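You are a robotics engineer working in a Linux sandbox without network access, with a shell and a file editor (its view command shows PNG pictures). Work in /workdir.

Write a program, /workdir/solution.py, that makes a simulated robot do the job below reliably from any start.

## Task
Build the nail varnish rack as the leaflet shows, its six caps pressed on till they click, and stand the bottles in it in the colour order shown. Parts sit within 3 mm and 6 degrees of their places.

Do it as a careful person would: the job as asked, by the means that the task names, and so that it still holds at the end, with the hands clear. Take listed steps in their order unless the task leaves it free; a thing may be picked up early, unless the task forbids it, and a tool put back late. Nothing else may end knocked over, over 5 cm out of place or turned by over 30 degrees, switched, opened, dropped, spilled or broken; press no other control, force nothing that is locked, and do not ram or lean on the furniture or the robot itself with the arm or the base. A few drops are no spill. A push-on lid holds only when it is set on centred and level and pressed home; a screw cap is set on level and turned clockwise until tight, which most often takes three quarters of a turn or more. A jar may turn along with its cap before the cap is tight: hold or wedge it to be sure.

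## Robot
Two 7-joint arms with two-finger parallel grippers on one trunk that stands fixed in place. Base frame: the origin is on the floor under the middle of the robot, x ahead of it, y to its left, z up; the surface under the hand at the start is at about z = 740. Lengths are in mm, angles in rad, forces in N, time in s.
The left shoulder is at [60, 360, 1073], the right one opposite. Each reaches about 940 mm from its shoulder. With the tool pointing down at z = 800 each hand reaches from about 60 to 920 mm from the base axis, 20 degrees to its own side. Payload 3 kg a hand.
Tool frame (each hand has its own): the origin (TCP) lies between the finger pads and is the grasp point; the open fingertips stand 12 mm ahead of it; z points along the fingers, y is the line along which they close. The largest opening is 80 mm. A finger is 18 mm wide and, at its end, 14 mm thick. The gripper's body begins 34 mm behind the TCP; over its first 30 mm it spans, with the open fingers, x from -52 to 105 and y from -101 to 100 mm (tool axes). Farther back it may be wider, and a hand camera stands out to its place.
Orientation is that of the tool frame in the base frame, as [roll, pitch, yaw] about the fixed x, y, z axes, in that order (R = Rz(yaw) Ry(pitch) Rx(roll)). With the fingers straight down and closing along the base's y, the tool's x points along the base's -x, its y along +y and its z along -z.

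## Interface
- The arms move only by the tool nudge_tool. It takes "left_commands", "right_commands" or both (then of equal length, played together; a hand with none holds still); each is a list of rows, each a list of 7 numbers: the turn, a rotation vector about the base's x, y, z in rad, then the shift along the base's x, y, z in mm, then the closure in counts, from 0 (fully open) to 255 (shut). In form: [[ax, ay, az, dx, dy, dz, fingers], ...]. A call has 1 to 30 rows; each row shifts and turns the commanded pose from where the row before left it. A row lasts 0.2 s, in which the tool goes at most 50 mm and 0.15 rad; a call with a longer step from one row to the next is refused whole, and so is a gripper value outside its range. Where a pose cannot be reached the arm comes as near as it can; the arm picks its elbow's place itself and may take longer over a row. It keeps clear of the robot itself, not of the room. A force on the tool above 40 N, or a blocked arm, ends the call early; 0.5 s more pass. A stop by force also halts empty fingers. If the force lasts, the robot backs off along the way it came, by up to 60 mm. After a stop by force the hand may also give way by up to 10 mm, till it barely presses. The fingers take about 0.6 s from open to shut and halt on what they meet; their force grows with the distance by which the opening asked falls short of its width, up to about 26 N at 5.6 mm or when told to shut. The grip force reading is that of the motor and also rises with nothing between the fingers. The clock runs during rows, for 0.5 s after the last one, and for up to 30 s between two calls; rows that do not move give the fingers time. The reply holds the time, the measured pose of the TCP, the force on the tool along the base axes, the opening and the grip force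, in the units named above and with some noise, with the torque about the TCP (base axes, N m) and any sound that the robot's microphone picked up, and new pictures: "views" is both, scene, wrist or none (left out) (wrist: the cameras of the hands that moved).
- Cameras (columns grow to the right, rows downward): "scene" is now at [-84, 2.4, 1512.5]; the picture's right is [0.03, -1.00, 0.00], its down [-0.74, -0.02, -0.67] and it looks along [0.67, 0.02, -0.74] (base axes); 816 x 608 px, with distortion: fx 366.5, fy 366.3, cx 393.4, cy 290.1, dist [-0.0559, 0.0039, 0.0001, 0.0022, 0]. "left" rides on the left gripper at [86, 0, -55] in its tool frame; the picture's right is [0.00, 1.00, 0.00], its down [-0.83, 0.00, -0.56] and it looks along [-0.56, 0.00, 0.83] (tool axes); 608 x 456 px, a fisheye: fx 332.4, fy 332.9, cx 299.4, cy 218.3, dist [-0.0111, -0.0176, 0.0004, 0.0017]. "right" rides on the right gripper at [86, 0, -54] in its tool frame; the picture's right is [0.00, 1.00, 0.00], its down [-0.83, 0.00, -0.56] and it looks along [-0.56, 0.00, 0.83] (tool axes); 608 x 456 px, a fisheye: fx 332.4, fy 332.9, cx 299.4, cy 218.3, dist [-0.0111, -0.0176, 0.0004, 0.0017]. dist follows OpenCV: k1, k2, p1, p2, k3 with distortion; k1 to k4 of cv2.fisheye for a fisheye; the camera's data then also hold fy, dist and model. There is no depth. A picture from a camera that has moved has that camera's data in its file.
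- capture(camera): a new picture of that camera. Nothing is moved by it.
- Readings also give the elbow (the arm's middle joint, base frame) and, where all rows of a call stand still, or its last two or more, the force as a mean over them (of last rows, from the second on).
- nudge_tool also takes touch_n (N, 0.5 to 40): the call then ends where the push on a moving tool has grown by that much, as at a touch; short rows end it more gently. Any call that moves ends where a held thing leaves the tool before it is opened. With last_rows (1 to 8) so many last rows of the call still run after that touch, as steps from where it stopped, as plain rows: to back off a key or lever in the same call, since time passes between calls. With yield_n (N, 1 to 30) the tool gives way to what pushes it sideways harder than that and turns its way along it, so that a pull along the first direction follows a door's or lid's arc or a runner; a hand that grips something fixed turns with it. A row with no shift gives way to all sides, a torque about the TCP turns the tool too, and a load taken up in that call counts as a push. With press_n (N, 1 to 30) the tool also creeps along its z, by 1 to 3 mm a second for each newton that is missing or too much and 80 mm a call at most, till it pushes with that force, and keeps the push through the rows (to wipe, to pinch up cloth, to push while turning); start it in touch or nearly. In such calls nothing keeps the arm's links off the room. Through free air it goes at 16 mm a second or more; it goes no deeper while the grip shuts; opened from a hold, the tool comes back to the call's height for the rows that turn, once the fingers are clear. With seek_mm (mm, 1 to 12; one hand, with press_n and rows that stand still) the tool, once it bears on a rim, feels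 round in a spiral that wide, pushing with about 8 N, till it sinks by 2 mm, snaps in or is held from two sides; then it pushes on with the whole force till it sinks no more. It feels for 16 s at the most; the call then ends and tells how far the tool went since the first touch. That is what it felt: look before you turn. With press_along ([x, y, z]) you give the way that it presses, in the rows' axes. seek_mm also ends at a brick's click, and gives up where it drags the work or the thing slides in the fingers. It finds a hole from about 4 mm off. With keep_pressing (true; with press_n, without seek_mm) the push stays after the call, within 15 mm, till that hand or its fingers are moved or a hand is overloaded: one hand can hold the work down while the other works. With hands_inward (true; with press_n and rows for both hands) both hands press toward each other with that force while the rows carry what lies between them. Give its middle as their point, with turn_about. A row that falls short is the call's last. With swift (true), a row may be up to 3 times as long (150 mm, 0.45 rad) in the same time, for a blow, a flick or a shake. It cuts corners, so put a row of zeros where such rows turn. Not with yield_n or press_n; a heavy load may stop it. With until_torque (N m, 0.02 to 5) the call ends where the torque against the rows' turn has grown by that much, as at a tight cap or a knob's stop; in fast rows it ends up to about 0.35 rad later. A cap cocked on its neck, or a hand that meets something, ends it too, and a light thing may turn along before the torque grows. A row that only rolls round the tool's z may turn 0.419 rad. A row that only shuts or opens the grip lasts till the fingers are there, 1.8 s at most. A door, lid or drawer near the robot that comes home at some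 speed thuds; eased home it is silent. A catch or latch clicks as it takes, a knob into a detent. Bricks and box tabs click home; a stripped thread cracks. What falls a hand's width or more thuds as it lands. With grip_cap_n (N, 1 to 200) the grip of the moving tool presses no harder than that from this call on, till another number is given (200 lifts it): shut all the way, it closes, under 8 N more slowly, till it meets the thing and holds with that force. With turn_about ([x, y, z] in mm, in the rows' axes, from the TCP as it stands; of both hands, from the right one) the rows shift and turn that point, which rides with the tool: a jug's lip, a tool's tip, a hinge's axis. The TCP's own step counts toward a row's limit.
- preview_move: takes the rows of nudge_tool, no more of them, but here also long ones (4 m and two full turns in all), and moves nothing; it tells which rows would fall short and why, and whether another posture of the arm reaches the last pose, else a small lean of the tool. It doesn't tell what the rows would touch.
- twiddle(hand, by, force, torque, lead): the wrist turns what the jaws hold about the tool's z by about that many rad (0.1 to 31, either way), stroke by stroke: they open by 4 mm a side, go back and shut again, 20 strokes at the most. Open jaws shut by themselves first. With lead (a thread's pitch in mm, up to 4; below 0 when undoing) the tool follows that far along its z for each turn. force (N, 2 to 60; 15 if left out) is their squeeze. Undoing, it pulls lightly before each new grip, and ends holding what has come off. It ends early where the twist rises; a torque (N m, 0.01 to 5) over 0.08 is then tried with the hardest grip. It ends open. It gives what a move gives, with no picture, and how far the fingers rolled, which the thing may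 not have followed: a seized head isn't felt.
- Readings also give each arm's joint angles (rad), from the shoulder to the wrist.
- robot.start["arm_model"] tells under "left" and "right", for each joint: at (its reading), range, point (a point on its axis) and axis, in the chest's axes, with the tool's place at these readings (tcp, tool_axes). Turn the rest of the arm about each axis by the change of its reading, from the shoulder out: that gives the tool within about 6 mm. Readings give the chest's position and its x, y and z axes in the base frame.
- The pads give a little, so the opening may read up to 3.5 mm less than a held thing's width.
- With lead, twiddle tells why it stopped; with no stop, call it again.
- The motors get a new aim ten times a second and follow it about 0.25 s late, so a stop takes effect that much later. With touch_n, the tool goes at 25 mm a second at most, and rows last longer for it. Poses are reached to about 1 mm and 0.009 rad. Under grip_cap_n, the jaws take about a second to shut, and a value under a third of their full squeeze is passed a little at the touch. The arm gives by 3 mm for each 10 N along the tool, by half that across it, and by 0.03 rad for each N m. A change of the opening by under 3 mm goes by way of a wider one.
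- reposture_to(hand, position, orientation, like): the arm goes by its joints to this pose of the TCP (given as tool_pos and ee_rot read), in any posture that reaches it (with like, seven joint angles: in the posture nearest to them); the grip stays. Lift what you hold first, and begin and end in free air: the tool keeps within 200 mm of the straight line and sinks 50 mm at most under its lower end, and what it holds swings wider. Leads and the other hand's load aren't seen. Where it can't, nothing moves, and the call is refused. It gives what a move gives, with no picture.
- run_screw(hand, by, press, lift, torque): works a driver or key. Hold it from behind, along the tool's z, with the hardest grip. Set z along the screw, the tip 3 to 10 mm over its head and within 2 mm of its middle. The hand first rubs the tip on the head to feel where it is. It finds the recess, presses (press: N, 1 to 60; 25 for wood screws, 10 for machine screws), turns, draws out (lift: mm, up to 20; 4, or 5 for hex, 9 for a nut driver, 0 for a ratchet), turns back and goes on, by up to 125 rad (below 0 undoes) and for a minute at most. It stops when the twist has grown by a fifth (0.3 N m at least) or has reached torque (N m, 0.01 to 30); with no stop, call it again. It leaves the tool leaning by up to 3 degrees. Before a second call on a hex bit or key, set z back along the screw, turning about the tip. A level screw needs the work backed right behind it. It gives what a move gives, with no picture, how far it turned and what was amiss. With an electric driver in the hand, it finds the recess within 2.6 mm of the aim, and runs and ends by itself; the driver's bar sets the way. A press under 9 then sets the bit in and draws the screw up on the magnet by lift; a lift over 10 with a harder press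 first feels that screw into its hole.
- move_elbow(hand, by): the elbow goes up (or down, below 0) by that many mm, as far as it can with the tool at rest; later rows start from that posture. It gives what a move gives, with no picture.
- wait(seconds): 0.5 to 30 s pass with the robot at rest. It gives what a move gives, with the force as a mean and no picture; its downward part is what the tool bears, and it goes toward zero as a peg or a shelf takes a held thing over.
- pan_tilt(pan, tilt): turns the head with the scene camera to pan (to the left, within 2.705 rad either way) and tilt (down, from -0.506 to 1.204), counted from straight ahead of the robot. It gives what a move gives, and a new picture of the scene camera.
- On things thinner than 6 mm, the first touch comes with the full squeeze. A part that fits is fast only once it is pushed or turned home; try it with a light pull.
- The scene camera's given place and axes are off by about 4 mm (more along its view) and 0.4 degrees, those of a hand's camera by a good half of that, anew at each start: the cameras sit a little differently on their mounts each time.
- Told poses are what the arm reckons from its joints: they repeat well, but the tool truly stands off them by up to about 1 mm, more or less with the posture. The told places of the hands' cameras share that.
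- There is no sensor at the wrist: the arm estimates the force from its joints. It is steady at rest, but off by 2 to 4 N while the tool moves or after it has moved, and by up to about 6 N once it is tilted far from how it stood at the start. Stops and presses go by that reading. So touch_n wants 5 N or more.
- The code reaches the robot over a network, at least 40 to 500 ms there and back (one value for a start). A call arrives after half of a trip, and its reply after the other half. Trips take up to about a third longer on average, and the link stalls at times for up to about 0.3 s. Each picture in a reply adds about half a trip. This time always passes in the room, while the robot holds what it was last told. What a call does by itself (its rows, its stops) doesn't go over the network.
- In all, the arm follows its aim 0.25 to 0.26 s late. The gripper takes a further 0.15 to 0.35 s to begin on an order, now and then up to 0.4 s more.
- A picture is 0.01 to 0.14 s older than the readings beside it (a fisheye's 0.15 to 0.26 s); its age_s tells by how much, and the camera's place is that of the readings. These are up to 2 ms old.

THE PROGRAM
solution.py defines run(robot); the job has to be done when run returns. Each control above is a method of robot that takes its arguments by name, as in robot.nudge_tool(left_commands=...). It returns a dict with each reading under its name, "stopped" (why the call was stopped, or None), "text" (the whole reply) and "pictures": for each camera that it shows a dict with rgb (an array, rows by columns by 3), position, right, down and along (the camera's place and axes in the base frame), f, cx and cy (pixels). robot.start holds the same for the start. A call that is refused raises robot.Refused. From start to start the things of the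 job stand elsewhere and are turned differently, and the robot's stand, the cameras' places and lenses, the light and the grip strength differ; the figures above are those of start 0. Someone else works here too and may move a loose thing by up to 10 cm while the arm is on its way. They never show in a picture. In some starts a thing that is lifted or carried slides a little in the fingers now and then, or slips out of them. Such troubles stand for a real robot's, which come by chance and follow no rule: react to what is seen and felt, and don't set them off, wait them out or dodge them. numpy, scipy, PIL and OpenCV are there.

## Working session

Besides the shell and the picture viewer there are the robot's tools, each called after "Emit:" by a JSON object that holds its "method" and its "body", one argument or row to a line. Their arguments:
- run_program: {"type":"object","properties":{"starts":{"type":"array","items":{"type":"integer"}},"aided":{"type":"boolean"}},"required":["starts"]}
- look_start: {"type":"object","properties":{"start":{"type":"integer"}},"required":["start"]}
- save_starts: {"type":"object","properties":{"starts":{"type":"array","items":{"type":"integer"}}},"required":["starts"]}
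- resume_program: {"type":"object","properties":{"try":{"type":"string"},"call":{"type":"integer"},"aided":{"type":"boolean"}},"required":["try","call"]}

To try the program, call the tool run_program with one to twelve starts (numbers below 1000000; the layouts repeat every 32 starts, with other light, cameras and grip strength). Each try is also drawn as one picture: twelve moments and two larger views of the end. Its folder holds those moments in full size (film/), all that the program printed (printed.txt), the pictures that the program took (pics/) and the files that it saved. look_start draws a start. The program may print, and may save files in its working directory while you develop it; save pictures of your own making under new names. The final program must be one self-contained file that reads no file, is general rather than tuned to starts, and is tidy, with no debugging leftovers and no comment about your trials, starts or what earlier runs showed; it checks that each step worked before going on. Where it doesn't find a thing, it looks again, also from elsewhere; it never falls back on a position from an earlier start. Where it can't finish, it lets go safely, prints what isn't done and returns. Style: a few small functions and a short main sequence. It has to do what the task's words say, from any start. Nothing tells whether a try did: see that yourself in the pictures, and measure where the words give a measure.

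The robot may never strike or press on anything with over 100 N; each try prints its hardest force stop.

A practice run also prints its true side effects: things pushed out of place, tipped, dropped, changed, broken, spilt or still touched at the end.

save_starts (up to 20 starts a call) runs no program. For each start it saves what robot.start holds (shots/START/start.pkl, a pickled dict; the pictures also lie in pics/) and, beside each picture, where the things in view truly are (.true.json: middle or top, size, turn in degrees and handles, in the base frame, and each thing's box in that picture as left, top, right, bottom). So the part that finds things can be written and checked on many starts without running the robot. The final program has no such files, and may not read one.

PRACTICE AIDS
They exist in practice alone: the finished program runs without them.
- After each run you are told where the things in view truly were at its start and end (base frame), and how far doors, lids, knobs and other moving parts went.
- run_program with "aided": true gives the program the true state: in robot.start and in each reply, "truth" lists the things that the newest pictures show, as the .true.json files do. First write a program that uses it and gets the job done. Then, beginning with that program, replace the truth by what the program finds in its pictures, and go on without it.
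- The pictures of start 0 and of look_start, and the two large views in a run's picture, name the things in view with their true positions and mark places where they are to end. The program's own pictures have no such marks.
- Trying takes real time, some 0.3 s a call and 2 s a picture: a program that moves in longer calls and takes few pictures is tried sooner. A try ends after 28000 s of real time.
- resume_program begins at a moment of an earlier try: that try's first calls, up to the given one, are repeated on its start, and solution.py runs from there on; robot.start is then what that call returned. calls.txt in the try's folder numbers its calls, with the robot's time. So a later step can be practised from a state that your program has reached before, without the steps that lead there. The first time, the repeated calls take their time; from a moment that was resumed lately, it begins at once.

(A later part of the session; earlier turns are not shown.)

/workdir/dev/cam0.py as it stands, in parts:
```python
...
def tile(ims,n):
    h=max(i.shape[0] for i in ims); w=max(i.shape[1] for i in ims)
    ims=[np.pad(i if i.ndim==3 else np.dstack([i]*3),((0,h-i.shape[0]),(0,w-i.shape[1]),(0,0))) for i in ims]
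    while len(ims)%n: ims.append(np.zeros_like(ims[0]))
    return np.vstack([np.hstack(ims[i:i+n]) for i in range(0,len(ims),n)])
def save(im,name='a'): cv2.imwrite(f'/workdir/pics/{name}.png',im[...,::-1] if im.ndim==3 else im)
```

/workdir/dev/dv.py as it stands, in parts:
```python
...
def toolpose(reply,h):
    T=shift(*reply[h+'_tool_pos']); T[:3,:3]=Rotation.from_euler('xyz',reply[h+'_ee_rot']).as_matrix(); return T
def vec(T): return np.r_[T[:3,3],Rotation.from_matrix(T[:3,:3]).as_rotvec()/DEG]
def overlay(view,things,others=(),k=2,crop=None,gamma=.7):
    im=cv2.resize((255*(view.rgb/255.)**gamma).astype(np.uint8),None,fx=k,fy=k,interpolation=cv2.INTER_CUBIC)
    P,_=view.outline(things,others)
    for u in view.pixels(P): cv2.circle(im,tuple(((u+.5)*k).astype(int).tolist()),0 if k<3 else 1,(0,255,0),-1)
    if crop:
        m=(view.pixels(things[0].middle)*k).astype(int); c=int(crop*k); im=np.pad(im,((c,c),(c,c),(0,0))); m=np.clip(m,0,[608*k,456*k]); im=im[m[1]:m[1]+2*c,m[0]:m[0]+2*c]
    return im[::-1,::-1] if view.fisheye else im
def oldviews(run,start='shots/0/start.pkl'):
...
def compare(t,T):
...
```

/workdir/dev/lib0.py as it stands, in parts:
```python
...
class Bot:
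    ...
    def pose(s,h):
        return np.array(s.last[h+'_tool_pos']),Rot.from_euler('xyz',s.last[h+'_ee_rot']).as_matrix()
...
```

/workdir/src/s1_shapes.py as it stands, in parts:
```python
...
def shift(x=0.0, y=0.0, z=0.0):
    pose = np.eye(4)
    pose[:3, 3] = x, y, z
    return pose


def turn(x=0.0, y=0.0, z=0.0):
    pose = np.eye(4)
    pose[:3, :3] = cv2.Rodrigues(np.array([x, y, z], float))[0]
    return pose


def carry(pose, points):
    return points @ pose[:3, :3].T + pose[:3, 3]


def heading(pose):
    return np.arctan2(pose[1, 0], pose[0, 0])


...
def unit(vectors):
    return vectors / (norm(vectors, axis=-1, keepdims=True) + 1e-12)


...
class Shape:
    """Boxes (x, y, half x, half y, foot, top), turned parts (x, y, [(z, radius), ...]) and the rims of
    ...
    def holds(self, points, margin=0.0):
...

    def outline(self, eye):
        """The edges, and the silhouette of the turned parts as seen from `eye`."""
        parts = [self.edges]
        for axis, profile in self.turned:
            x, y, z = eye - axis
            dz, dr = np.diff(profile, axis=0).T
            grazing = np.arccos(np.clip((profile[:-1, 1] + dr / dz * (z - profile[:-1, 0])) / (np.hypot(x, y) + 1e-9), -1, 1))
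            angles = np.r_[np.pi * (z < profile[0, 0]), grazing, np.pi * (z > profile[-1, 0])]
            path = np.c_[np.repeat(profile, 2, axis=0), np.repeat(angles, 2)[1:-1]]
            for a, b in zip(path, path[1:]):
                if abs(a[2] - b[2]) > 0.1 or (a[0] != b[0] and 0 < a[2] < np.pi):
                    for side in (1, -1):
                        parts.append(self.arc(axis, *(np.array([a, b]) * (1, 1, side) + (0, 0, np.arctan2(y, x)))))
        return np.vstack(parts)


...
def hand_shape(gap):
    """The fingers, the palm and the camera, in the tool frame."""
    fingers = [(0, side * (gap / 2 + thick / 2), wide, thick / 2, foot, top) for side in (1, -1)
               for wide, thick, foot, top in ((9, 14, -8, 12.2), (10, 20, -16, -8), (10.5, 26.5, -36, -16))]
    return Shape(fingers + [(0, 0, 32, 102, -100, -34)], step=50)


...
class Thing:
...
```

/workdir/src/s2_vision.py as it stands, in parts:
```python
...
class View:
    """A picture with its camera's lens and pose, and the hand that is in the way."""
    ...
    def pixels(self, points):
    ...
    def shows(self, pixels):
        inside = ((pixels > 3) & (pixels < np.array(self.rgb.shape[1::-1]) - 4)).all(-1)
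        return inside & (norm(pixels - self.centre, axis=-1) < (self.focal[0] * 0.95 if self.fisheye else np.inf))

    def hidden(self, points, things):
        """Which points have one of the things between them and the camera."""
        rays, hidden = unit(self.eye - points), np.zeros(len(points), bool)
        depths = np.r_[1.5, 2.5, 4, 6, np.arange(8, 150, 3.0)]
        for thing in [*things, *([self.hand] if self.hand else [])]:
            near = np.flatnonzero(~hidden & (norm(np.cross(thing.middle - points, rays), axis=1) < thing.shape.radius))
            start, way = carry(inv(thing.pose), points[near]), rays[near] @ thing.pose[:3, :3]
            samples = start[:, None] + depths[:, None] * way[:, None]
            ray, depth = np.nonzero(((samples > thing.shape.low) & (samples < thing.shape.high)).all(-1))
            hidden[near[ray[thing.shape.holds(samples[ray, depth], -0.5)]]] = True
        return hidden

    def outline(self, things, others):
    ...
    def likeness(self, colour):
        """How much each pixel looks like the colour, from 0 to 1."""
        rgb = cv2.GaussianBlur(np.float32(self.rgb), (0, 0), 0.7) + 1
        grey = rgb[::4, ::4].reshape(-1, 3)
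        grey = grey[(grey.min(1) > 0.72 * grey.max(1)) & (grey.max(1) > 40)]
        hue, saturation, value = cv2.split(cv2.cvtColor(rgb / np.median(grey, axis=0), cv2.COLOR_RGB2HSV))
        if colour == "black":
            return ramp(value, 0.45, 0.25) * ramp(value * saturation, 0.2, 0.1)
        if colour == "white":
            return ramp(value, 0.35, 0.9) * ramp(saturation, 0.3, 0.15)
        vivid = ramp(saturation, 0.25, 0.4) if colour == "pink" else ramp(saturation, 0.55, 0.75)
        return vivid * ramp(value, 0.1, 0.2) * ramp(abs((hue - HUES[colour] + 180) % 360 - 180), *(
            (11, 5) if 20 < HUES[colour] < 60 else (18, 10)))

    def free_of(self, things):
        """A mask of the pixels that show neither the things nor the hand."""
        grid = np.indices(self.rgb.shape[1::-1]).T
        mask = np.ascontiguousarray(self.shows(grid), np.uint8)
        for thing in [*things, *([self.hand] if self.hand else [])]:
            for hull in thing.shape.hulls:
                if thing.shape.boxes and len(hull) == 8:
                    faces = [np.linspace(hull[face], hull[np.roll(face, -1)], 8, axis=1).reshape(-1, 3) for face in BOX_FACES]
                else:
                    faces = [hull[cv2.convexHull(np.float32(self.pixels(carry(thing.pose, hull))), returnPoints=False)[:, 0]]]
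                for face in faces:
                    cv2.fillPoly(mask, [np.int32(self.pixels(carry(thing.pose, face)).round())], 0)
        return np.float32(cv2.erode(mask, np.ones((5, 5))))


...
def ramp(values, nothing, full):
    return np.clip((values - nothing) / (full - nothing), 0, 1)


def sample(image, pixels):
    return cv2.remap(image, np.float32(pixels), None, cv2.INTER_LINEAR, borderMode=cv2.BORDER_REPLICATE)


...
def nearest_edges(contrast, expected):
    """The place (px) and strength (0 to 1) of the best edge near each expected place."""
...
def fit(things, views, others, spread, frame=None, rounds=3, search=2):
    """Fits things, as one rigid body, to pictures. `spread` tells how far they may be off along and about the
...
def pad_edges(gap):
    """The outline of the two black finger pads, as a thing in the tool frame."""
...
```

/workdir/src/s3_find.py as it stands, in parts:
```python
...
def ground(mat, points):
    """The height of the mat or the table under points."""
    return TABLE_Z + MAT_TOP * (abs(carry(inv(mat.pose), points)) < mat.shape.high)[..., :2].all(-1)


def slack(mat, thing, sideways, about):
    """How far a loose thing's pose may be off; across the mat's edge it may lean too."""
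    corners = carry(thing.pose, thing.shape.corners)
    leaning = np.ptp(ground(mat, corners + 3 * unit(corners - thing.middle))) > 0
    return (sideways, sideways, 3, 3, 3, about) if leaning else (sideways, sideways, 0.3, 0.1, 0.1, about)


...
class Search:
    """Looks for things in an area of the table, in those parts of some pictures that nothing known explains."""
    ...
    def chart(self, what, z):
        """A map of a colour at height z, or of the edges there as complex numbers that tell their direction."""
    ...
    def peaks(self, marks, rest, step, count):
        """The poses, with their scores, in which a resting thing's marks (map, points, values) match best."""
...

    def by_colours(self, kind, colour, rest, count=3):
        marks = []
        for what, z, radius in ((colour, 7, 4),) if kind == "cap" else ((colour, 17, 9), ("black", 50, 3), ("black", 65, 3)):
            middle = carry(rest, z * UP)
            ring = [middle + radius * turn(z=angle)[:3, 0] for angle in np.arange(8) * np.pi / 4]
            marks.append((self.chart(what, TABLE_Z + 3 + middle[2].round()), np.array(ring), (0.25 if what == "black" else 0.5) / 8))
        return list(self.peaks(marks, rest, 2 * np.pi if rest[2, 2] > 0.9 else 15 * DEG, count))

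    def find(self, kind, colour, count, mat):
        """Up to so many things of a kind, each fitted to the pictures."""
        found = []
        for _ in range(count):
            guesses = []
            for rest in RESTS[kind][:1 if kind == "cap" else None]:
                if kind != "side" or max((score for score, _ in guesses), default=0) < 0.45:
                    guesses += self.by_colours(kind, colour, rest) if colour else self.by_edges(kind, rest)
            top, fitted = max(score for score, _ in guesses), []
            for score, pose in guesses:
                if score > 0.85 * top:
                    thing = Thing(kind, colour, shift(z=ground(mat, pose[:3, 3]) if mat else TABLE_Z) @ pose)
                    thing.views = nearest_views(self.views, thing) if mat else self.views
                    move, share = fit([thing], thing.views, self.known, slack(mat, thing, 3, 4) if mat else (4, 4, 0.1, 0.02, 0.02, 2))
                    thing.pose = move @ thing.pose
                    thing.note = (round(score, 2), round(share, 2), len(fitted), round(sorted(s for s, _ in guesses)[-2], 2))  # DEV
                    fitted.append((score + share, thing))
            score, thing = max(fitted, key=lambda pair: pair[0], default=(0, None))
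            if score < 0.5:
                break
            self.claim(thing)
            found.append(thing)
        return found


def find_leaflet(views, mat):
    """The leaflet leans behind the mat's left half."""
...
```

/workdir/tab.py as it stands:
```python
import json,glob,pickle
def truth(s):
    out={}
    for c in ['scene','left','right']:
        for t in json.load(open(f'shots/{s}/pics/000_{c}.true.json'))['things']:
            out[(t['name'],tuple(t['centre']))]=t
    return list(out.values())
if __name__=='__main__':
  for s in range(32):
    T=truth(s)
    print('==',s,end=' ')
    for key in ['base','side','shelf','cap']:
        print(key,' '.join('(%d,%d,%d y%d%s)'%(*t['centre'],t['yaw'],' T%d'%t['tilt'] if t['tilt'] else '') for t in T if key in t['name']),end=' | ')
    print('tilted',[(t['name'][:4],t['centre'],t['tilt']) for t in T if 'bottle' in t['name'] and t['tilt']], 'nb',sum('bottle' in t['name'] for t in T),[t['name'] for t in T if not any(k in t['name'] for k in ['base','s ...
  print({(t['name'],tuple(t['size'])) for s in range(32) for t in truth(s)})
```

View /workdir/pics/a.png

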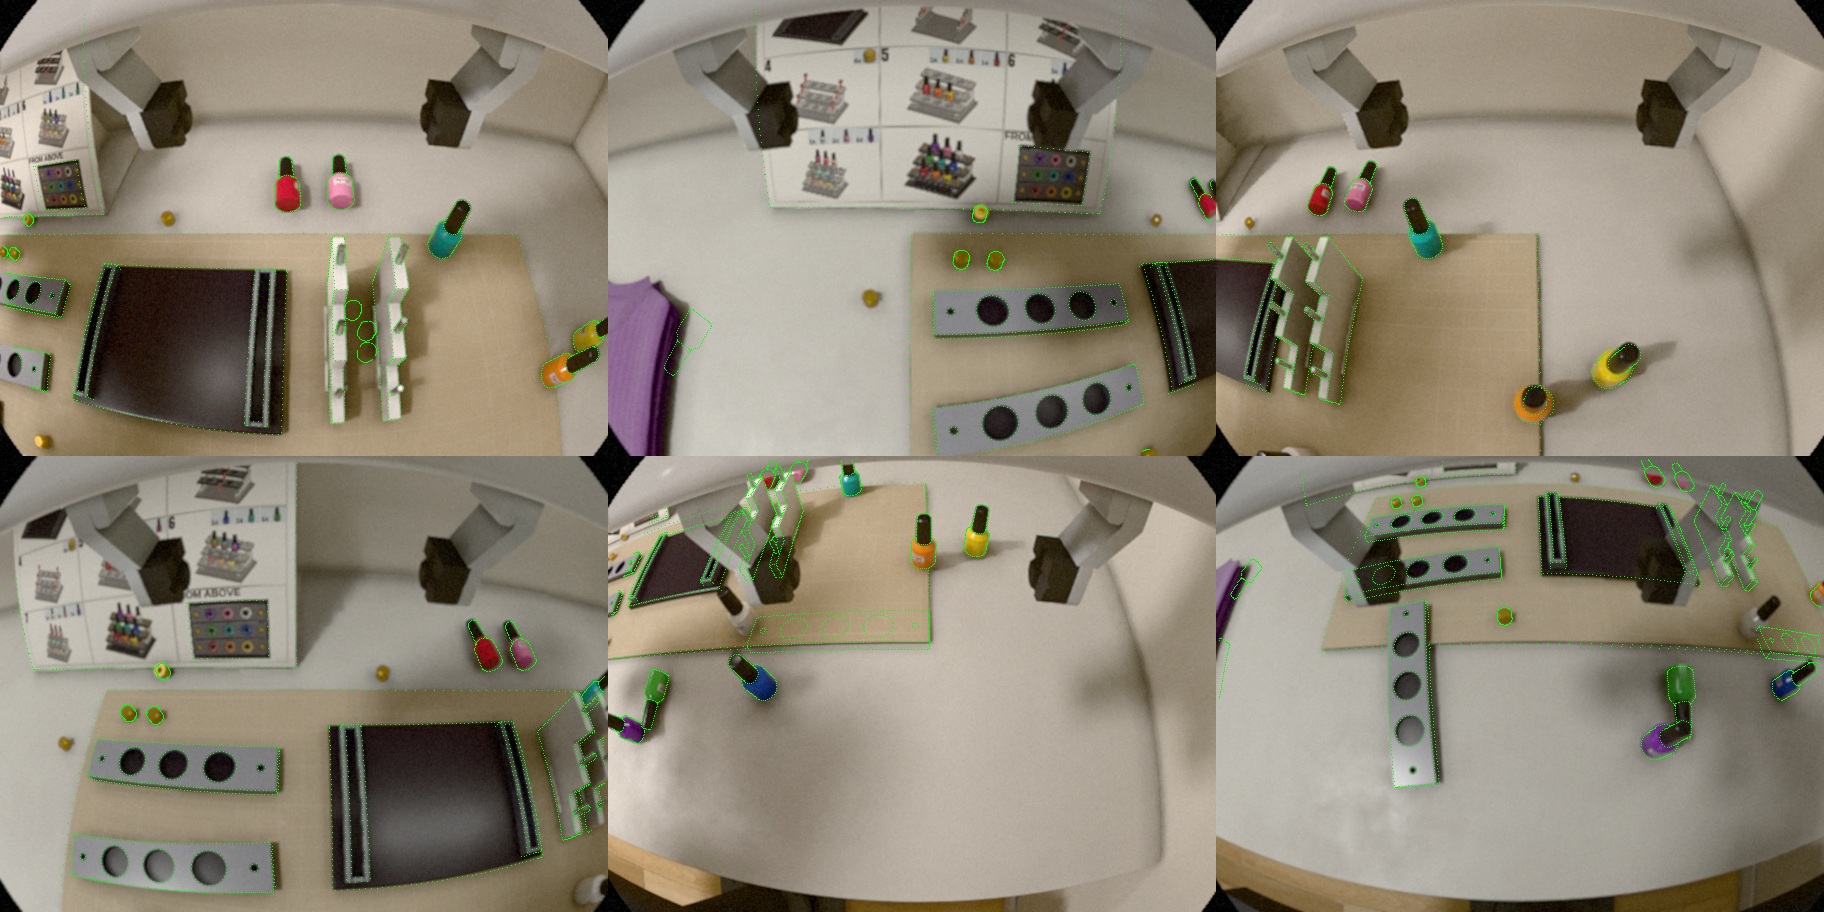

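```bash
cd /workdir && python3 - <<'E'
s=open('src/s2_vision.py').read()
old=s[s.index('        rays, hidden = unit(self.eye - points)'):s.index('        return hidden\n')]
new='''        rays, hidden = unit(self.eye - points), np.zeros(len(points), bool)
        for thing in [*things, *([self.hand] if self.hand else [])]:
            near = np.flatnonzero(~hidden & (norm(np.cross(thing.middle - points, rays), axis=1) < thing.shape.radius))
            hidden[near] = thing.shape.crossed(carry(inv(thing.pose), points[near] + rays[near]), carry(inv(thing.pose), self.eye))
'''
s=s.replace(old,new)
open('src/s2_vision.py','w').write(s)
s=open('src/s1_shapes.py').read()
s=s.replace('''    def outline(self, eye):''','''    def crossed(self, points, eye):
        """Which of the lines from points to `eye` pass through the shape."""
        lines, crossed = eye - points + 1e-9, np.zeros(len(points), bool)
        for index, hull in enumerate(self.hulls):
            inset = 0.15 * (index < len(self.boxes))
            ends = (np.array([hull.min(0) + inset, hull.max(0) - inset])[:, None] - points) / lines
            enters, leaves = ends.min(0).max(1).clip(0), ends.max(0).min(1).clip(None, 1)
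            hit = np.flatnonzero(enters < leaves)
            if not inset and len(hit):
                hit = hit[self.holds(points[hit] + np.linspace(enters[hit], leaves[hit], 12)[..., None] * lines[hit], -0.3).any(0)]
            crossed[hit] = True
        return crossed

    def outline(self, eye):''')
open('src/s1_shapes.py','w').write(s)
E
cat > t.py <<'E'
exec(open('dev/dv.py').read())
V=oldviews('004_start0')
ims=[]
for i in (7,8,10):
    b=Thing('base',pose=shift(688,75,746))
    mv,sh=fit([b],[V[i]],[],(3,3,3,1,1,1),rounds=4); b.pose=mv@b.pose; print(vec(b.pose),sh)
    ims.append(overlay(V[i],[b],k=3,gamma=.45))
save(tile([ims[0][300:1250,100:1750],ims[2][300:1250,100:1750]],1))
E
python3 t.py
```

```text
[687.1   76.08 743.99  -0.18   0.65   0.01] 0.7363650095812516
[687.33  74.13 744.25  -0.6    0.27  -0.2 ] 0.7276298334488069
[687.08  74.91 743.15  -0.49   0.04  -0.09] 0.849756435747974
```

View /workdir/pics/a.png

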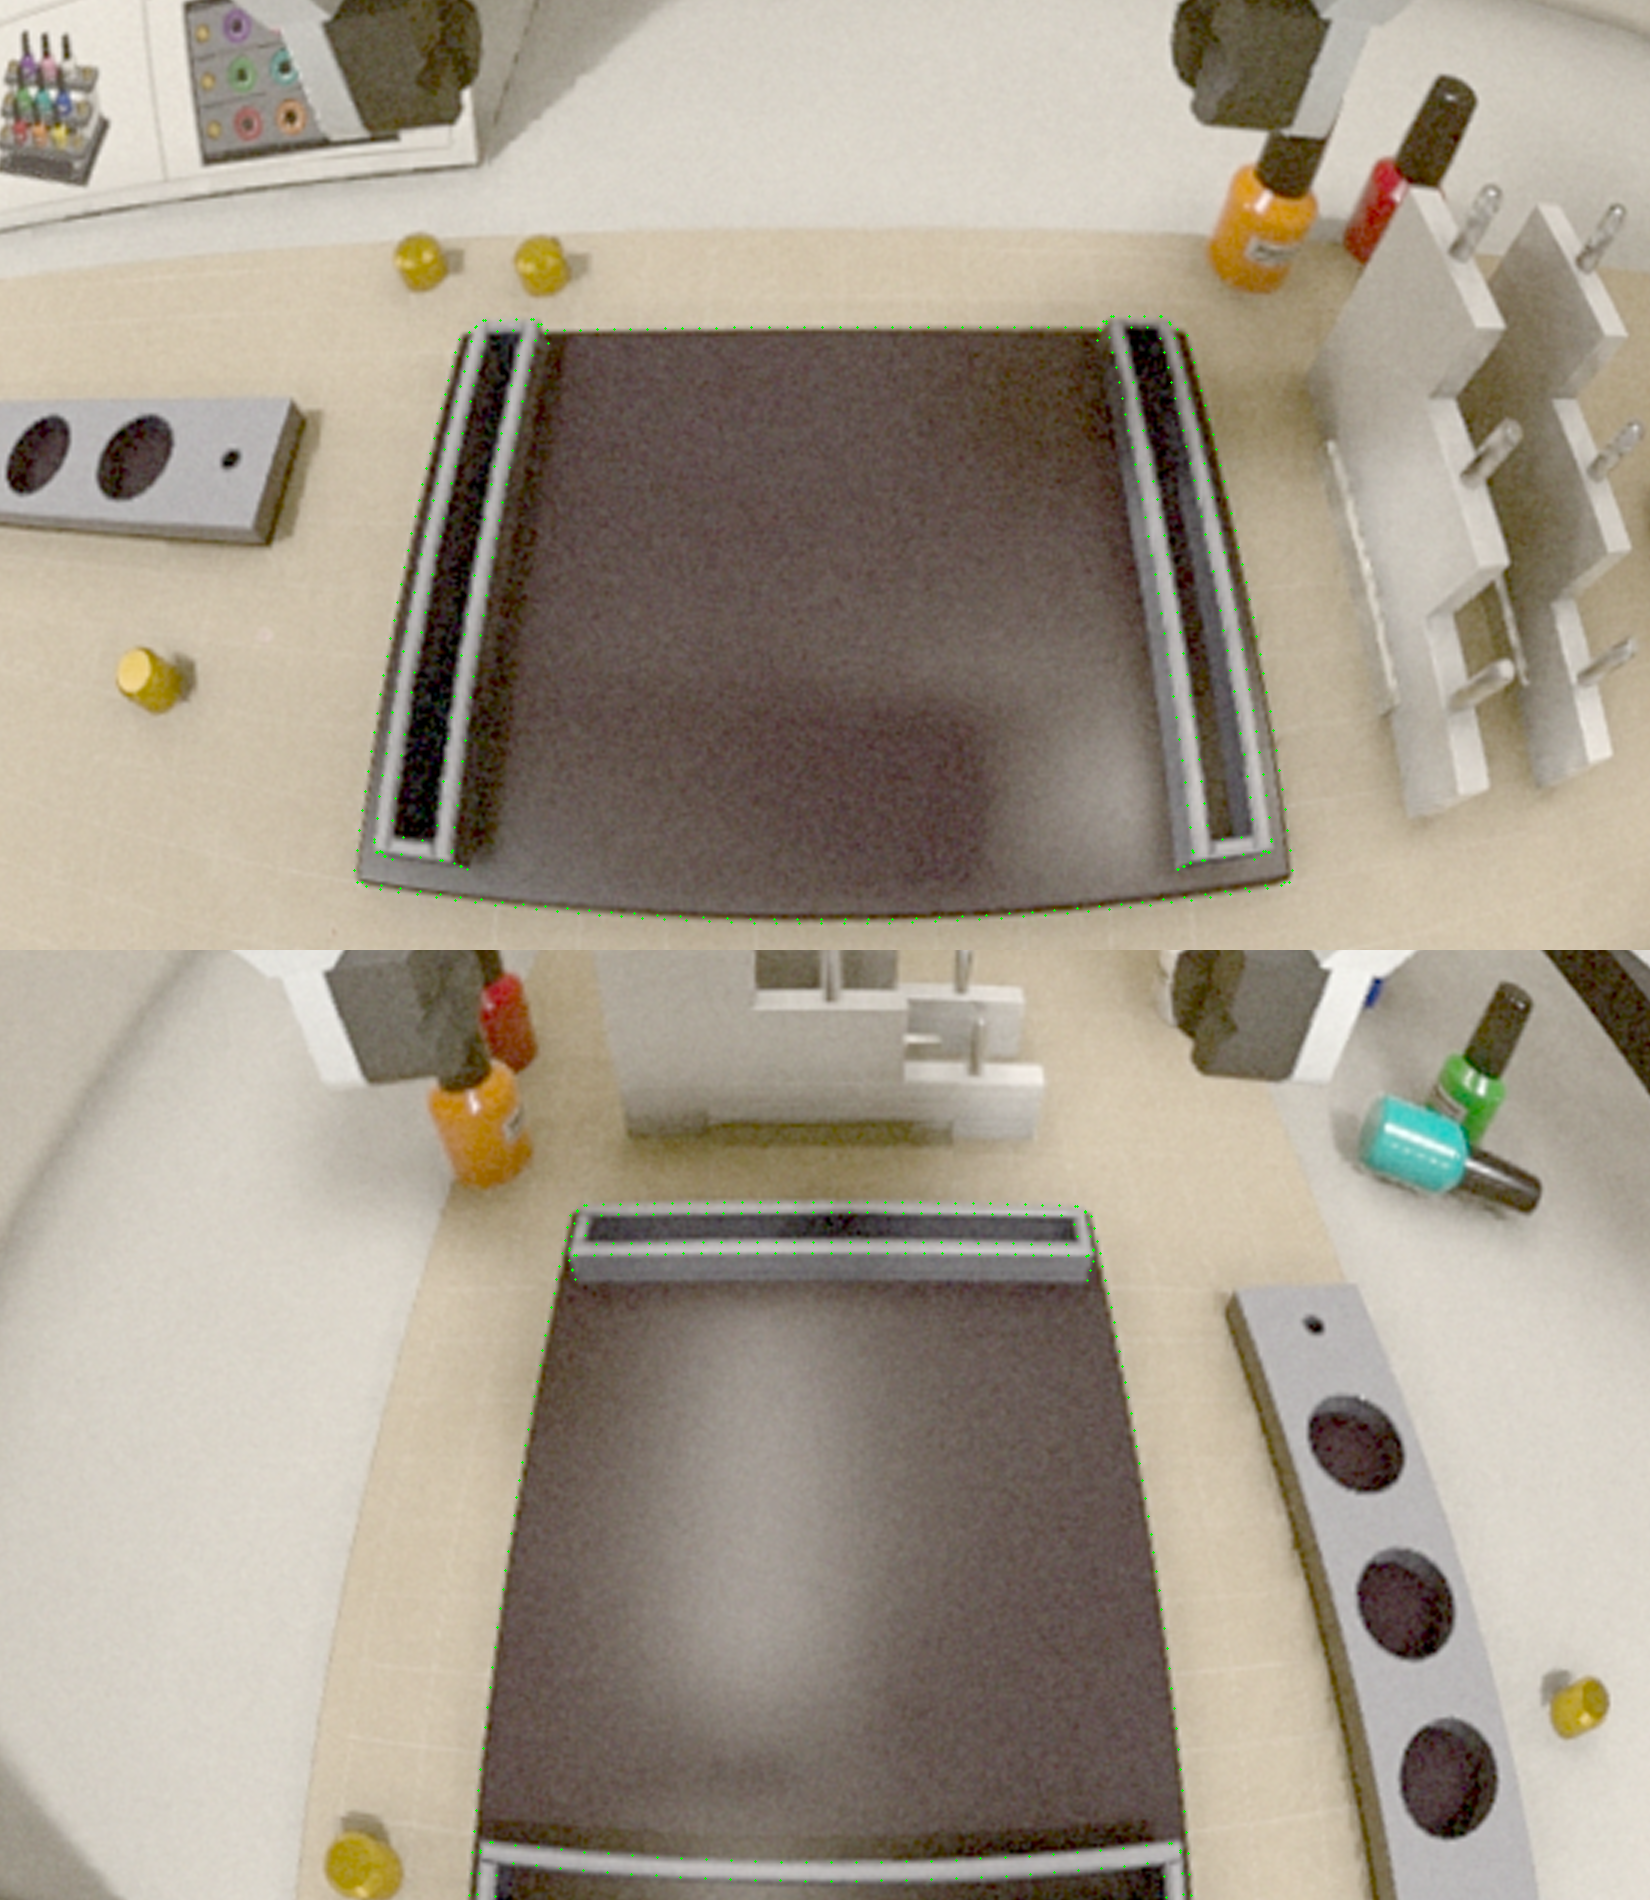

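```bash
cd /workdir && python3 - <<'E'
s=open('src/s2_vision.py').read()
old=s[s.index('        vivid = ramp'):s.index('    def free_of')]
s=s.replace(old,'''        near = ramp(abs((hue - HUES[colour] + 180) % 360 - 180), *((11, 5) if 20 < HUES[colour] < 60 else (18, 10)))
        vivid = ramp(saturation, 0.25, 0.4) if colour == "pink" else ramp(saturation, 0.55, 0.75)
        return near * np.maximum(vivid * ramp(value * saturation, 0.14, 0.3), ramp(value * saturation, 0.6, 0.8))

''')
open('src/s2_vision.py','w').write(s)
s=open('src/s3_find.py').read()
old=s[s.index('    def by_colours'):s.index('    def find(')]
s=s.replace(old,'''    def by_colours(self, kind, colour, rest, count=3):
        marks, standing = [], rest[2, 2] > 0.9
        around = np.array([turn(z=angle)[:3, 1] for angle in np.arange(0, 6.2, np.pi / 6 if standing else np.pi)])
        patches = [(colour, 7, 8)] if kind == "cap" else [(colour, 12, 15), (colour, 24, 15), ("black", 48, 8), ("black", 66, 8)]
        for what, z, radius in patches:
            middle = carry(rest, z * UP)
            points = middle + np.vstack([0.4 * radius * around, (radius + 12) * around])
            marks.append((self.chart(what, TABLE_Z + 3 + middle[2].round()), points,
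                          np.repeat((1, -0.7), len(around)) / len(around) / len(patches)))
        return list(self.peaks(marks, rest, 2 * np.pi if standing else 15 * DEG, count))

''')
open('src/s3_find.py','w').write(s)
E
cat > t.py <<'E'
exec(open('dev/dv.py').read())
for s in map(int,sys.argv[1:]):
    V=oldviews(f'008_start{s}',f'runs/008_start{s}/start.pkl'); T=truth(s%32); t0=time.time()
    sd=max((t['centre'] for t in T if 'side' in t['name']),key=lambda c:c[1]); m=np.array([sd[0]-13,sd[1]+153,740])
    mat,=Search(V,[],m[:2]-(200,450),m[:2]+(200,450)).find('mat','',1,None)
    if abs(heading(mat.pose))>2: mat.pose=mat.pose@turn(z=np.pi)
    lf=find_leaflet(V[:4],mat); 
    print(s,'mat',mat.pose[:3,3]-m,'leaf',vec(inv(mat.pose)@lf.pose))
    S=Search(V,[lf],m[:2]-(400,640),m[:2]+(350,600)); A=[]
    for kind,colour,n in [('base','',1),('shelf','',3),('side','',2)]+[('bottle',c,1) for r in ROWS for c in r]+[('cap','gold',7),('bottle','white',1)]:
        for t in S.find(kind,colour,n,mat):
            A.append(t); c=compare(t,T)
            if '!!' in c or colour=='white': print('  ',t,np.array(t.note),c)
    print('   caps',' '.join('%.2f/%.2f'%t.note[:2] for t in A if t.kind=='cap'),'min bottle',min(t.note[0] for t in A[6:14]),round(time.time()-t0))
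    pickle.dump([(t.kind,t.colour,t.pose) for t in [mat,lf]+A[:21]],open(f'runs/008_start{s}/things.pkl','wb'))
E
(python3 t.py 33 38 40 42 > /tmp/a.txt 2>&1 &) ; python3 t.py 45 50 55 57 > /tmp/b.txt 2>&1; sleep 8; cat /tmp/a.txt /tmp/b.txt
```

```text
33 mat [-7.06 -3.74 -0.  ] leaf [171.48 327.32   5.36  -0.25  28.93   0.78]
   shelf [0.67 0.61 0.   0.59] [ 4.9  3.6 -2.1] yaw-0.1 tilt+0 !!!!
   shelf [0.59 0.67 0.   0.46] [ 4.   2.8 -3.6] yaw-1.1 tilt-0 !!!!
   side [0.44 0.22 0.   0.44] [-294.6  210.4   -6.1] yaw-99.2 tilt+0 !!!!
   red bottle [0.69 0.5  0.   0.6 ] [ 4.   3.1 -1.2] tilt+0 !!!!
   white bottle [0.53 0.49 0.   0.48] [-1.2 -1.4  0. ] tilt+0
   gold cap [0.75 0.56 1.   0.75] [ 4.4  1.7 -0.3] tilt+0 !!!!
   white bottle [0.47 0.19 4.   0.47] [ 41.3 -27.8 -23.1] tilt+90 !!!!
   caps 0.85/0.57 0.79/0.58 0.88/0.45 0.88/0.42 0.75/0.56 0.79/0.48 0.49/0.17 min bottle 0.53 39
38 mat [-7.17 -4.84 -0.12] leaf [179.49 323.06   5.06   0.08  29.21   0.4 ]
   white bottle [0.44 0.24 5.   0.46] [377.2 231.9 -18.4] tilt+90 !!!!
   gold cap [0.88 0.51 0.   0.78] [ 0.6  0.8 -1.5] tilt-23 !!!!
   white bottle [0.43 0.18 5.   0.46] [362.4 605.8 -25.1] tilt+91 !!!!
   caps 0.89/0.64 0.89/0.60 0.88/0.60 0.85/0.63 0.80/0.63 0.88/0.51 0.78/0.34 min bottle 0.63 38
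40 mat [-8.87 -6.46 -0.09] leaf [186.26 316.     4.52   0.02  29.75  -0.42]
   white bottle [0.59 0.62 0.   0.52] [ 0.1  1.3 -0. ] tilt+0
   white bottle [0.48 0.25 3.   0.48] [ 81.8 930.  -23.1] tilt+90 !!!!
   caps 0.90/0.71 0.88/0.54 0.86/0.53 0.82/0.54 0.78/0.57 0.74/0.56 0.59/0.22 min bottle 0.69 40
42 mat [-8.42 -6.7  -0.12] leaf [180.55 271.74   6.19  -0.14  29.83  -0.45]
   white bottle [0.45 0.54 2.   0.47] [-0.7 -0.3 -0.2] tilt+0
   gold cap [0.73 0.52 0.   0.67] [ 0.1 -1.9 -1.1] tilt-77 !!!!
   white bottle [0.45 0.26 5.   0.47] [ 415.4 -161.6  -24.2] tilt+88 !!!!
   caps 0.85/0.70 0.88/0.66 0.80/0.70 0.78/0.70 0.79/0.58 0.73/0.52 0.67/0.42 min bottle 0.73 40
45 mat [-8.31 -4.63 -0.1 ] leaf [168.79 350.66   5.27  -0.25  29.1    0.93]
   white bottle [0.61 0.64 0.   0.53] [-0.8 -1.5 -0.3] tilt+0
   white bottle [0.46 0.14 1.   0.48] [155.1 750.9  22.5] tilt-90 !!!!
   caps 0.84/0.66 0.88/0.63 0.79/0.57 0.72/0.52 0.72/0.48 0.56/0.62 0.48/0.21 min bottle 0.66 38
50 mat [-8.77 -4.85 -0.15] leaf [175.53 378.68   4.27   0.03  29.39   0.15]
   base [0.6  0.66 0.   0.48] [-0.  -1.2 -4.5] yaw+0.0 tilt+0 !!!!
   white bottle [0.47 0.65 0.   0.47] [ 0.  -0.7 -0.8] tilt+0
   white bottle [0.47 0.25 3.   0.47] [-24.1 847.1 -21.7] tilt+89 !!!!
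   caps 0.89/0.61 0.78/0.70 0.76/0.68 0.75/0.66 0.77/0.63 0.77/0.57 0.32/0.24 min bottle 0.63 37
55 mat [-9.72 -5.46 -0.07] leaf [185.32 357.84   5.18   0.09  28.94  -1.05]
   pink bottle [0.67 0.6  0.   0.58] [-3.  -2.9 -0.6] tilt+0 !!!!
   white bottle [0.62 0.57 0.   0.49] [-2.5 -1.4 -0.7] tilt+0
   white bottle [0.49 0.33 3.   0.48] [281.3 475.2 -28.1] tilt+89 !!!!
   caps 0.90/0.58 0.89/0.56 0.91/0.47 0.70/0.50 0.77/0.42 0.62/0.51 0.62/0.36 min bottle 0.58 33
57 mat [-8.91 -5.58 -0.12] leaf [173.15 326.43   5.38   0.31  29.52  -0.55]
   base [0.46 0.54 1.   0.46] [ 1.1 -0.  -4.1] yaw+0.2 tilt+0 !!!!
   white bottle [0.48 0.67 0.   0.47] [-1.2 -0.6 -0.3] tilt+0
   white bottle [0.46 0.15 2.   0.46] [-60.6 900.1  -6.6] tilt+0 !!!!
   caps 0.86/0.68 0.83/0.57 0.83/0.55 0.87/0.49 0.80/0.55 0.76/0.52 0.50/0.26 min bottle 0.61 43
```

```bash
cd /workdir && cat > dev/ba.py <<'E'
exec(open('dev/dv.py').read())
D0=dict(bx=80,by=108,bp=10,bt=22,fo=9.5,fi=5.5,lo=73.6,li=69.6,fy=88, sx=22,sy=103,st=13,wr=16,wy=48,hr=3.7,hy=88,
 dt=5,dw=23,d0=26,d1=54,d2=82,pr=3,ph=22, cr=7.8,c0=7.3,c1=11.5,c2=14,ct=6, r0=13.2,z0=1.8,r1=15,z1=31,z2=38.5,r2=9,z3=73,r3=7.6,z4=75,r4=6.3,mx=150,my=390)
def shapes(d,kind):
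    g=type('g',(),d)
    if kind=='base': return Shape([(0,0,g.bx,g.by,0,g.bp)]+[b for y in (g.fy,-g.fy) for b in [(0,y+s*(g.fo+g.fi)/2,g.lo,(g.fo-g.fi)/2,g.bp,g.bt) for s in (1,-1)]+[(s*(g.lo+g.li)/2,y,(g.lo-g.li)/2,g.fo-.05,g.bp,g.bt) for s in (1,-1)]],step=5.03)
    if kind=='shelf': return Shape([(0,0,g.sx,g.sy,0,g.st)],step=3.5,rims=[(0,y,g.st,g.wr) for y in (g.wy,0,-g.wy)]+[(0,y,g.st,g.hr) for y in (g.hy,-g.hy)])
    if kind=='side': S=((-2*g.dw,g.d0),(0,g.d1),(2*g.dw,g.d2)); return Shape([(x,0,g.dw,g.dt,0,z) for x,z in S],[(x,0,[(z,g.pr),(z+g.ph-1.5,g.pr),(z+g.ph,g.pr-1)]) for x,z in S],step=3.03)
    if kind=='cap': return Shape(turned=[(0,0,[(0,g.c0),(.8,g.cr),(g.c1,g.cr),(g.c2,g.ct)])],step=1)
    if kind=='bottle': return Shape(turned=[(0,0,[(0,g.r0),(g.z0,g.r1),(g.z1,g.r1),(g.z2,g.r2),(g.z3,g.r3),(g.z4,g.r4)])],rims=[(0,0,g.z2,g.r2)],step=2.5)
    if kind=='mat': return Shape([(0,0,g.mx,g.my,0,6)],step=12.3)
K=list(D0); own={'base':K[0:9],'shelf':K[9:16],'side':K[16:23],'cap':K[23:28],'bottle':K[28:38],'mat':K[38:]}
data=[]
for s in (33,38,40,42,45,50,55,57):
    sh=[p for p in pickle.load(open(f'runs/008_start{s}/shots.pkl','rb')) if p.get('hand')]
    M={}
    for h in HANDS:
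        mv,share=fit([pad_edges(80)],[View(p,MOUNT) for p in sh if p['hand']==h],[],(2,2,2.5,.15,.15,.2),MOUNT); M[h]=inv(mv)@MOUNT
    th=[Thing(k,c,p) for k,c,p in pickle.load(open(f'runs/008_start{s}/things.pkl','rb'))]
    T=truth(s%32); good=[]
    for t in th:
        if t.kind=='leaflet': continue
        if t.kind in('side','bottle') and min(norm(q['centre']-t.middle) for q in T)>9: continue
        if t.kind!='mat':
            if slack(th[0],t,1,1)[2]>1 or t.pose[2,2]<.9: continue
            t.pose=shift(*t.pose[:2,3],ground(th[0],t.middle))@turn(z=heading(t.pose))
        else: t.pose=shift(*t.pose[:2,3],740)@turn(z=heading(t.pose))
        good.append(t)
    data.append(dict(s=s,sh=sh,M=M,M0=dict(M),th=th,good=good,dz={h:0 for h in HANDS}))
D=dict(D0)
def measure(view,P,Tg):
    px=view.pixels(P); al=unit(view.pixels(P+.1*Tg)-px); ac=al[:,::-1]*(1,-1)
    line=px[:,None]+np.arange(-16,17)[:,None]*FINE*ac[:,None]; im=np.float32(view.rgb)
    c=np.mean([sample(im,line+d*al[:,None]) for d in (-1.2,0,1.2)],axis=0)@CONTRASTS.T
    pl,st=nearest_edges(norm(c[:,4:]+c[:,3:-1]-c[:,1:-3]-c[:,:-4],axis=-1)/3,np.zeros(len(P)))
    g=np.transpose([((view.pixels(P+1e-3*e)-px)*ac).sum(1)*1e3 for e in np.eye(3)])
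    return pl,st,g
for it in range(9):
    SH={k:shapes(D,k) for k in own}; SD={(k,n):shapes({**D,n:D[n]+1e-4},k) for k in own for n in own[k]} if it>2 else {}
    N=len(K)+sum(14+3*len(d['good']) for d in data); A=np.zeros((N,N)); b=np.zeros(N); o=len(K); tot=[]
    for i,n in enumerate(K): A[i,i]+=4; b[i]+=4*(D0[n]-D[n])
    for d in data:
        d['o']=o
        for t in d['good']: t.shape=SH[t.kind]
        for p in d['sh']:
            h=p['hand']; T=shift(z=d['dz'][h])@toolpose(p['reply'],h); v=View(p,T@d['M'][h],Thing('hand',pose=T,shape=hand_shape(80))); m=o+7*HANDS.index(h)
            def add(P,Tg,extra,cols,w=1,world=1):
                pl,st,g=measure(v,P,Tg); R=v.pose[:3,:3]
                J=np.c_[-g@R,-np.cross(P-v.eye,g)@R*DEG,-g[:,2]*world,extra(g)]; W=w*st/(1+(pl/(2.5 if it<2 else 1))**2)**2; ix=np.r_[m:m+7,cols].astype(int)
                A[np.ix_(ix,ix)]+=(J.T*W)@J; b[ix]+=J.T@(W*pl); tot.append((W.sum()/w,len(W)))
            e=pad_edges(80).shape.edges; add(carry(T,e[:,:3]),e[:,3:]@T[:3,:3].T,lambda g:g[:,:0],[],.3,0)
            for j,t in enumerate(d['good']):
                eye=carry(inv(t.pose),v.eye); e=t.shape.outline(eye); P=carry(t.pose,e[:,:3]); Tg=e[:,3:]@t.pose[:3,:3].T
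                keep=v.shows(v.pixels(P))&(norm(np.cross(unit(P-v.eye),Tg),axis=1)>.3)
                if keep.sum()<8: continue
                keep[keep]=~v.hidden(P[keep],[x for x in d['th'] if x.kind!='mat' or x is t])
                if keep.sum()<8: continue
                dd=[]
                for n in own[t.kind] if SD else []:
                    e2=SD[t.kind,n].outline(eye); dd.append(((e2-e)[keep,:3]*1e4 if e2.shape==e.shape else 0*e[keep,:3])@t.pose[:3,:3].T)
                P=P[keep]
                add(P,Tg[keep],lambda g:np.column_stack([g[:,:2],np.cross(P-t.pose[:3,3],g)[:,2]*DEG]+[(g*x).sum(1) for x in dd]),[*range(o+14+3*j,o+17+3*j)]+[K.index(n) for n in (own[t.kind] if SD else [])])
        for k,h in enumerate(HANDS):
            w=np.array([.25,.25,.25,4,4,4,100]); ix=np.arange(o+7*k,o+7*k+7); A[ix,ix]+=w; b[ix]-=w*np.r_[vec(inv(MOUNT)@d['M'][h]),d['dz'][h]]
        o+=14+3*len(d['good'])
    x=np.linalg.solve(A+np.eye(N)*.01,b)
    for i,n in enumerate(K): D[n]+=x[i]
    for d in data:
        o=d['o']
        for k,h in enumerate(HANDS): q=x[o+7*k:o+7*k+7]; d['M'][h]=d['M'][h]@shift(*q[:3])@turn(*q[3:6]*DEG); d['dz'][h]+=q[6]
        for j,t in enumerate(d['good']): q=x[o+14+3*j:o+17+3*j]; t.pose=shift(*q[:2])@t.pose@turn(z=q[2]*DEG*(not t.colour))
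    print(it,np.divide(*np.sum(tot,0)).round(3),end=' ')
print(); print(' '.join('%s %.1f>%.2f'%(n,D0[n],D[n]) for n in K))
for d in data:
    for h in HANDS: print(d['s'],h[0],vec(inv(MOUNT)@d['M'][h]),round(d['dz'][h],2),'pads only',vec(inv(MOUNT)@d['M0'][h]))
    T=truth(d['s']%32); E=np.array([min((t.middle-q['centre'] for q in T),key=norm) for t in d['good'][1:]]); E=E[norm(E,axis=1)<8]; print('    err',E.mean(0),E.std(0))
pickle.dump({d['s']:d['M'] for d in data},open('dev/mounts.pkl','wb'))
E
time python3 dev/ba.py
```

```text
Traceback (most recent call last):
  File "/workdir/dev/ba.py", line 46, in <module>
    h=p['hand']; T=shift(z=d['dz'][h])@toolpose(p['reply'],h); v=View(p,T@d['M'][h],Thing('hand',pose=T,shape=hand_shape(80))); m=o+7*HANDS.index(h)
                           ~~~~~~~^^^
KeyError: 'scene'

real	0m2.793s
user	0m2.599s
sys	0m0.188s
```

```bash
cd /workdir && sed -i "s/if p.get('hand')\]/if p.get('hand') in HANDS]/" dev/ba.py && time python3 dev/ba.py
```

```text
0 0.782 1 0.829 2 0.628 3 0.633 4 0.673 5 0.684 6 0.69 7 0.695 8 0.698 
bx 80.0>79.43 by 108.0>107.60 bp 10.0>8.44 bt 22.0>21.65 fo 9.5>9.53 fi 5.5>5.31 lo 73.6>73.12 li 69.6>69.48 fy 88.0>87.99 sx 22.0>22.03 sy 103.0>102.89 st 13.0>12.53 wr 16.0>15.52 wy 48.0>47.98 hr 3.7>3.20 hy 88.0>87.95 dt 5.0>4.84 dw 23.0>22.88 d0 26.0>25.45 d1 54.0>53.61 d2 82.0>81.69 pr 3.0>2.70 ph 22.0>22.42 cr 7.8>7.40 c0 7.3>7.20 c1 11.5>11.63 c2 14.0>13.64 ct 6.0>5.49 r0 13.2>12.75 z0 1.8>1.45 r1 15.0>14.32 z1 31.0>32.33 z2 38.5>39.38 r2 9.0>9.24 z3 73.0>73.25 r3 7.6>8.04 z4 75.0>75.02 r4 6.3>7.33 mx 150.0>149.55 my 390.0>389.22
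33 l [-0.59 -2.74 -3.83  0.16 -0.17 -0.02] -0.27 pads only [ 1.2  -1.13  0.5   0.04  0.18  0.1 ]
33 r [-0.8  -2.14  2.46 -0.12  0.06 -0.08] -0.06 pads only [-0.76 -1.91  2.27  0.05  0.04 -0.05]
    err [ 0.21 -0.68 -0.27] [0.27 0.26 0.3 ]
38 l [ 1.07  0.55  0.72 -0.14 -0.11  0.24] 0.19 pads only [0.66 0.83 0.75 0.04 0.04 0.01]
38 r [ 1.13  1.35 -2.29  0.19  0.09 -0.19] -0.1 pads only [ 1.29  0.99 -2.22 -0.03 -0.01 -0.18]
    err [-0.36  0.16 -0.21] [0.31 0.38 0.33]
40 l [ 1.14 -1.1  -1.   -0.44  0.21 -0.24] 0.19 pads only [ 1.38 -0.47 -1.23 -0.03  0.12 -0.21]
40 r [ 0.18 -1.19 -3.53 -0.11 -0.07 -0.09] -0.34 pads only [ 0.15 -0.86 -3.64  0.03 -0.06 -0.07]
    err [-0.2   0.47 -0.18] [0.24 0.69 0.33]
42 l [ 0.81 -0.28  5.3  -0.11  0.19  0.07] -0.14 pads only [0.92 0.   5.22 0.04 0.12 0.01]
42 r [ 0.58 -1.47 -2.04 -0.34 -0.16 -0.32] -0.34 pads only [ 0.44 -0.93 -2.42 -0.01 -0.08 -0.26]
    err [ 0.23 -0.25 -0.38] [0.48 0.51 0.35]
45 l [ 1.48  0.72  0.94 -0.22 -0.1   0.1 ] 0.13 pads only [ 1.07  1.    1.01 -0.05  0.11 -0.05]
45 r [-1.17  0.28  1.74 -0.04  0.14 -0.23] -0.37 pads only [-1.18  0.29  1.29  0.05  0.07 -0.13]
    err [-0.47 -0.08 -0.2 ] [0.37 0.43 0.32]
50 l [-2.88  1.23 -0.87 -0.46  0.08  0.11] 0.14 pads only [-2.85  2.   -0.96 -0.04  0.08  0.09]
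50 r [ 0.19 -2.44  0.09 -0.17 -0.07 -0.16] -0.37 pads only [ 0.1  -2.15 -0.21  0.01 -0.02 -0.09]
    err [ 0.38  0.37 -0.2 ] [0.55 0.54 0.32]
55 l [-0.9  -0.81 -0.8   0.   -0.19  0.14] 0.27 pads only [-1.48 -0.75 -0.69  0.05  0.09 -0.02]
55 r [-1.22 -1.94 -0.42 -0.4   0.28  0.08] -0.18 pads only [-0.7  -1.32 -0.68 -0.03  0.01  0.13]
    err [-0.84 -0.49 -0.2 ] [0.25 0.47 0.3 ]
57 l [-0.83 -1.63  1.59 -0.47 -0.21  0.13] -0.17 pads only [-1.42 -0.91  1.21 -0.01  0.06  0.04]
57 r [-2.58  1.08 -4.91 -0.43 -0.02 -0.01] -0.21 pads only [-2.49  1.76 -5.12 -0.07 -0.03  0.1 ]
    err [ 0.1  -0.81 -0.2 ] [0.4  0.42 0.32]
real	1m34.908s
user	1m34.662s
sys	0m0.232s
```

```bash
cd /workdir && sed -e "s|im=np.float32(view.rgb)|im=np.float32(255*(view.rgb/255.)**2.2*2)|" -e "s|in (33,38,40,42,45,50,55,57)|in (38,40,42,45,50,55,57)|" -e "s|dev/mounts.pkl|dev/mounts_lin.pkl|" dev/ba.py > /tmp/ba2.py && python3 /tmp/ba2.py | cut -c1-700 | grep -v err | sed 's/pads only.*//'
```

```text
0 0.763 1 0.816 2 0.63 3 0.634 4 0.665 5 0.673 6 0.676 7 0.677 8 0.677 
bx 80.0>80.04 by 108.0>108.00 bp 10.0>8.71 bt 22.0>22.07 fo 9.5>9.14 fi 5.5>5.91 lo 73.6>72.96 li 69.6>70.02 fy 88.0>88.01 sx 22.0>21.99 sy 103.0>102.86 st 13.0>13.22 wr 16.0>16.13 wy 48.0>47.96 hr 3.7>3.77 hy 88.0>87.91 dt 5.0>4.65 dw 23.0>22.88 d0 26.0>25.54 d1 54.0>53.58 d2 82.0>81.75 pr 3.0>2.82 ph 22.0>22.00 cr 7.8>8.10 c0 7.3>7.77 c1 11.5>11.62 c2 14.0>14.24 ct 6.0>5.95 r0 13.2>13.75 z0 1.8>1.50 r1 15.0>14.79 z1 31.0>32.55 z2 38.5>39.02 r2 9.0>9.64 z3 73.0>73.36 r3 7.6>8.49 z4 75.0>75.52 r4 6.3>7.63 mx 150.0>149.68 my 390.0>389.09
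38 l [ 1.    0.89  0.39 -0.13 -0.09  0.25] 0.21 
38 r [ 1.06  1.48 -2.05  0.18  0.13 -0.18] 0.08 
40 l [ 1.02 -1.03 -1.12 -0.44  0.22 -0.25] 0.37 
40 r [ 0.1  -1.04 -3.19 -0.14 -0.03 -0.09] -0.21 
42 l [ 0.82 -0.25  5.47 -0.16  0.19  0.08] 0.05 
42 r [ 0.52 -1.37 -1.76 -0.37 -0.13 -0.31] -0.17 
45 l [ 0.48  0.59  0.23 -0.22 -0.01  0.09] -0.06 
45 r [-1.39  0.19  1.57 -0.    0.16 -0.23] -0.28 
50 l [-3.04  1.19 -0.75 -0.53  0.09  0.11] 0.22 
50 r [ 0.14 -2.33  0.42 -0.2  -0.04 -0.15] -0.27 
55 l [-1.53 -0.74 -1.31  0.02 -0.13  0.14] 0.23 
55 r [-1.3  -1.76 -0.29 -0.36  0.31  0.08] -0.05 
57 l [-0.88 -1.59  1.83 -0.52 -0.19  0.12] 0.01 
57 r [-2.64  1.11 -4.62 -0.48  0.02  0.02] -0.1 
```

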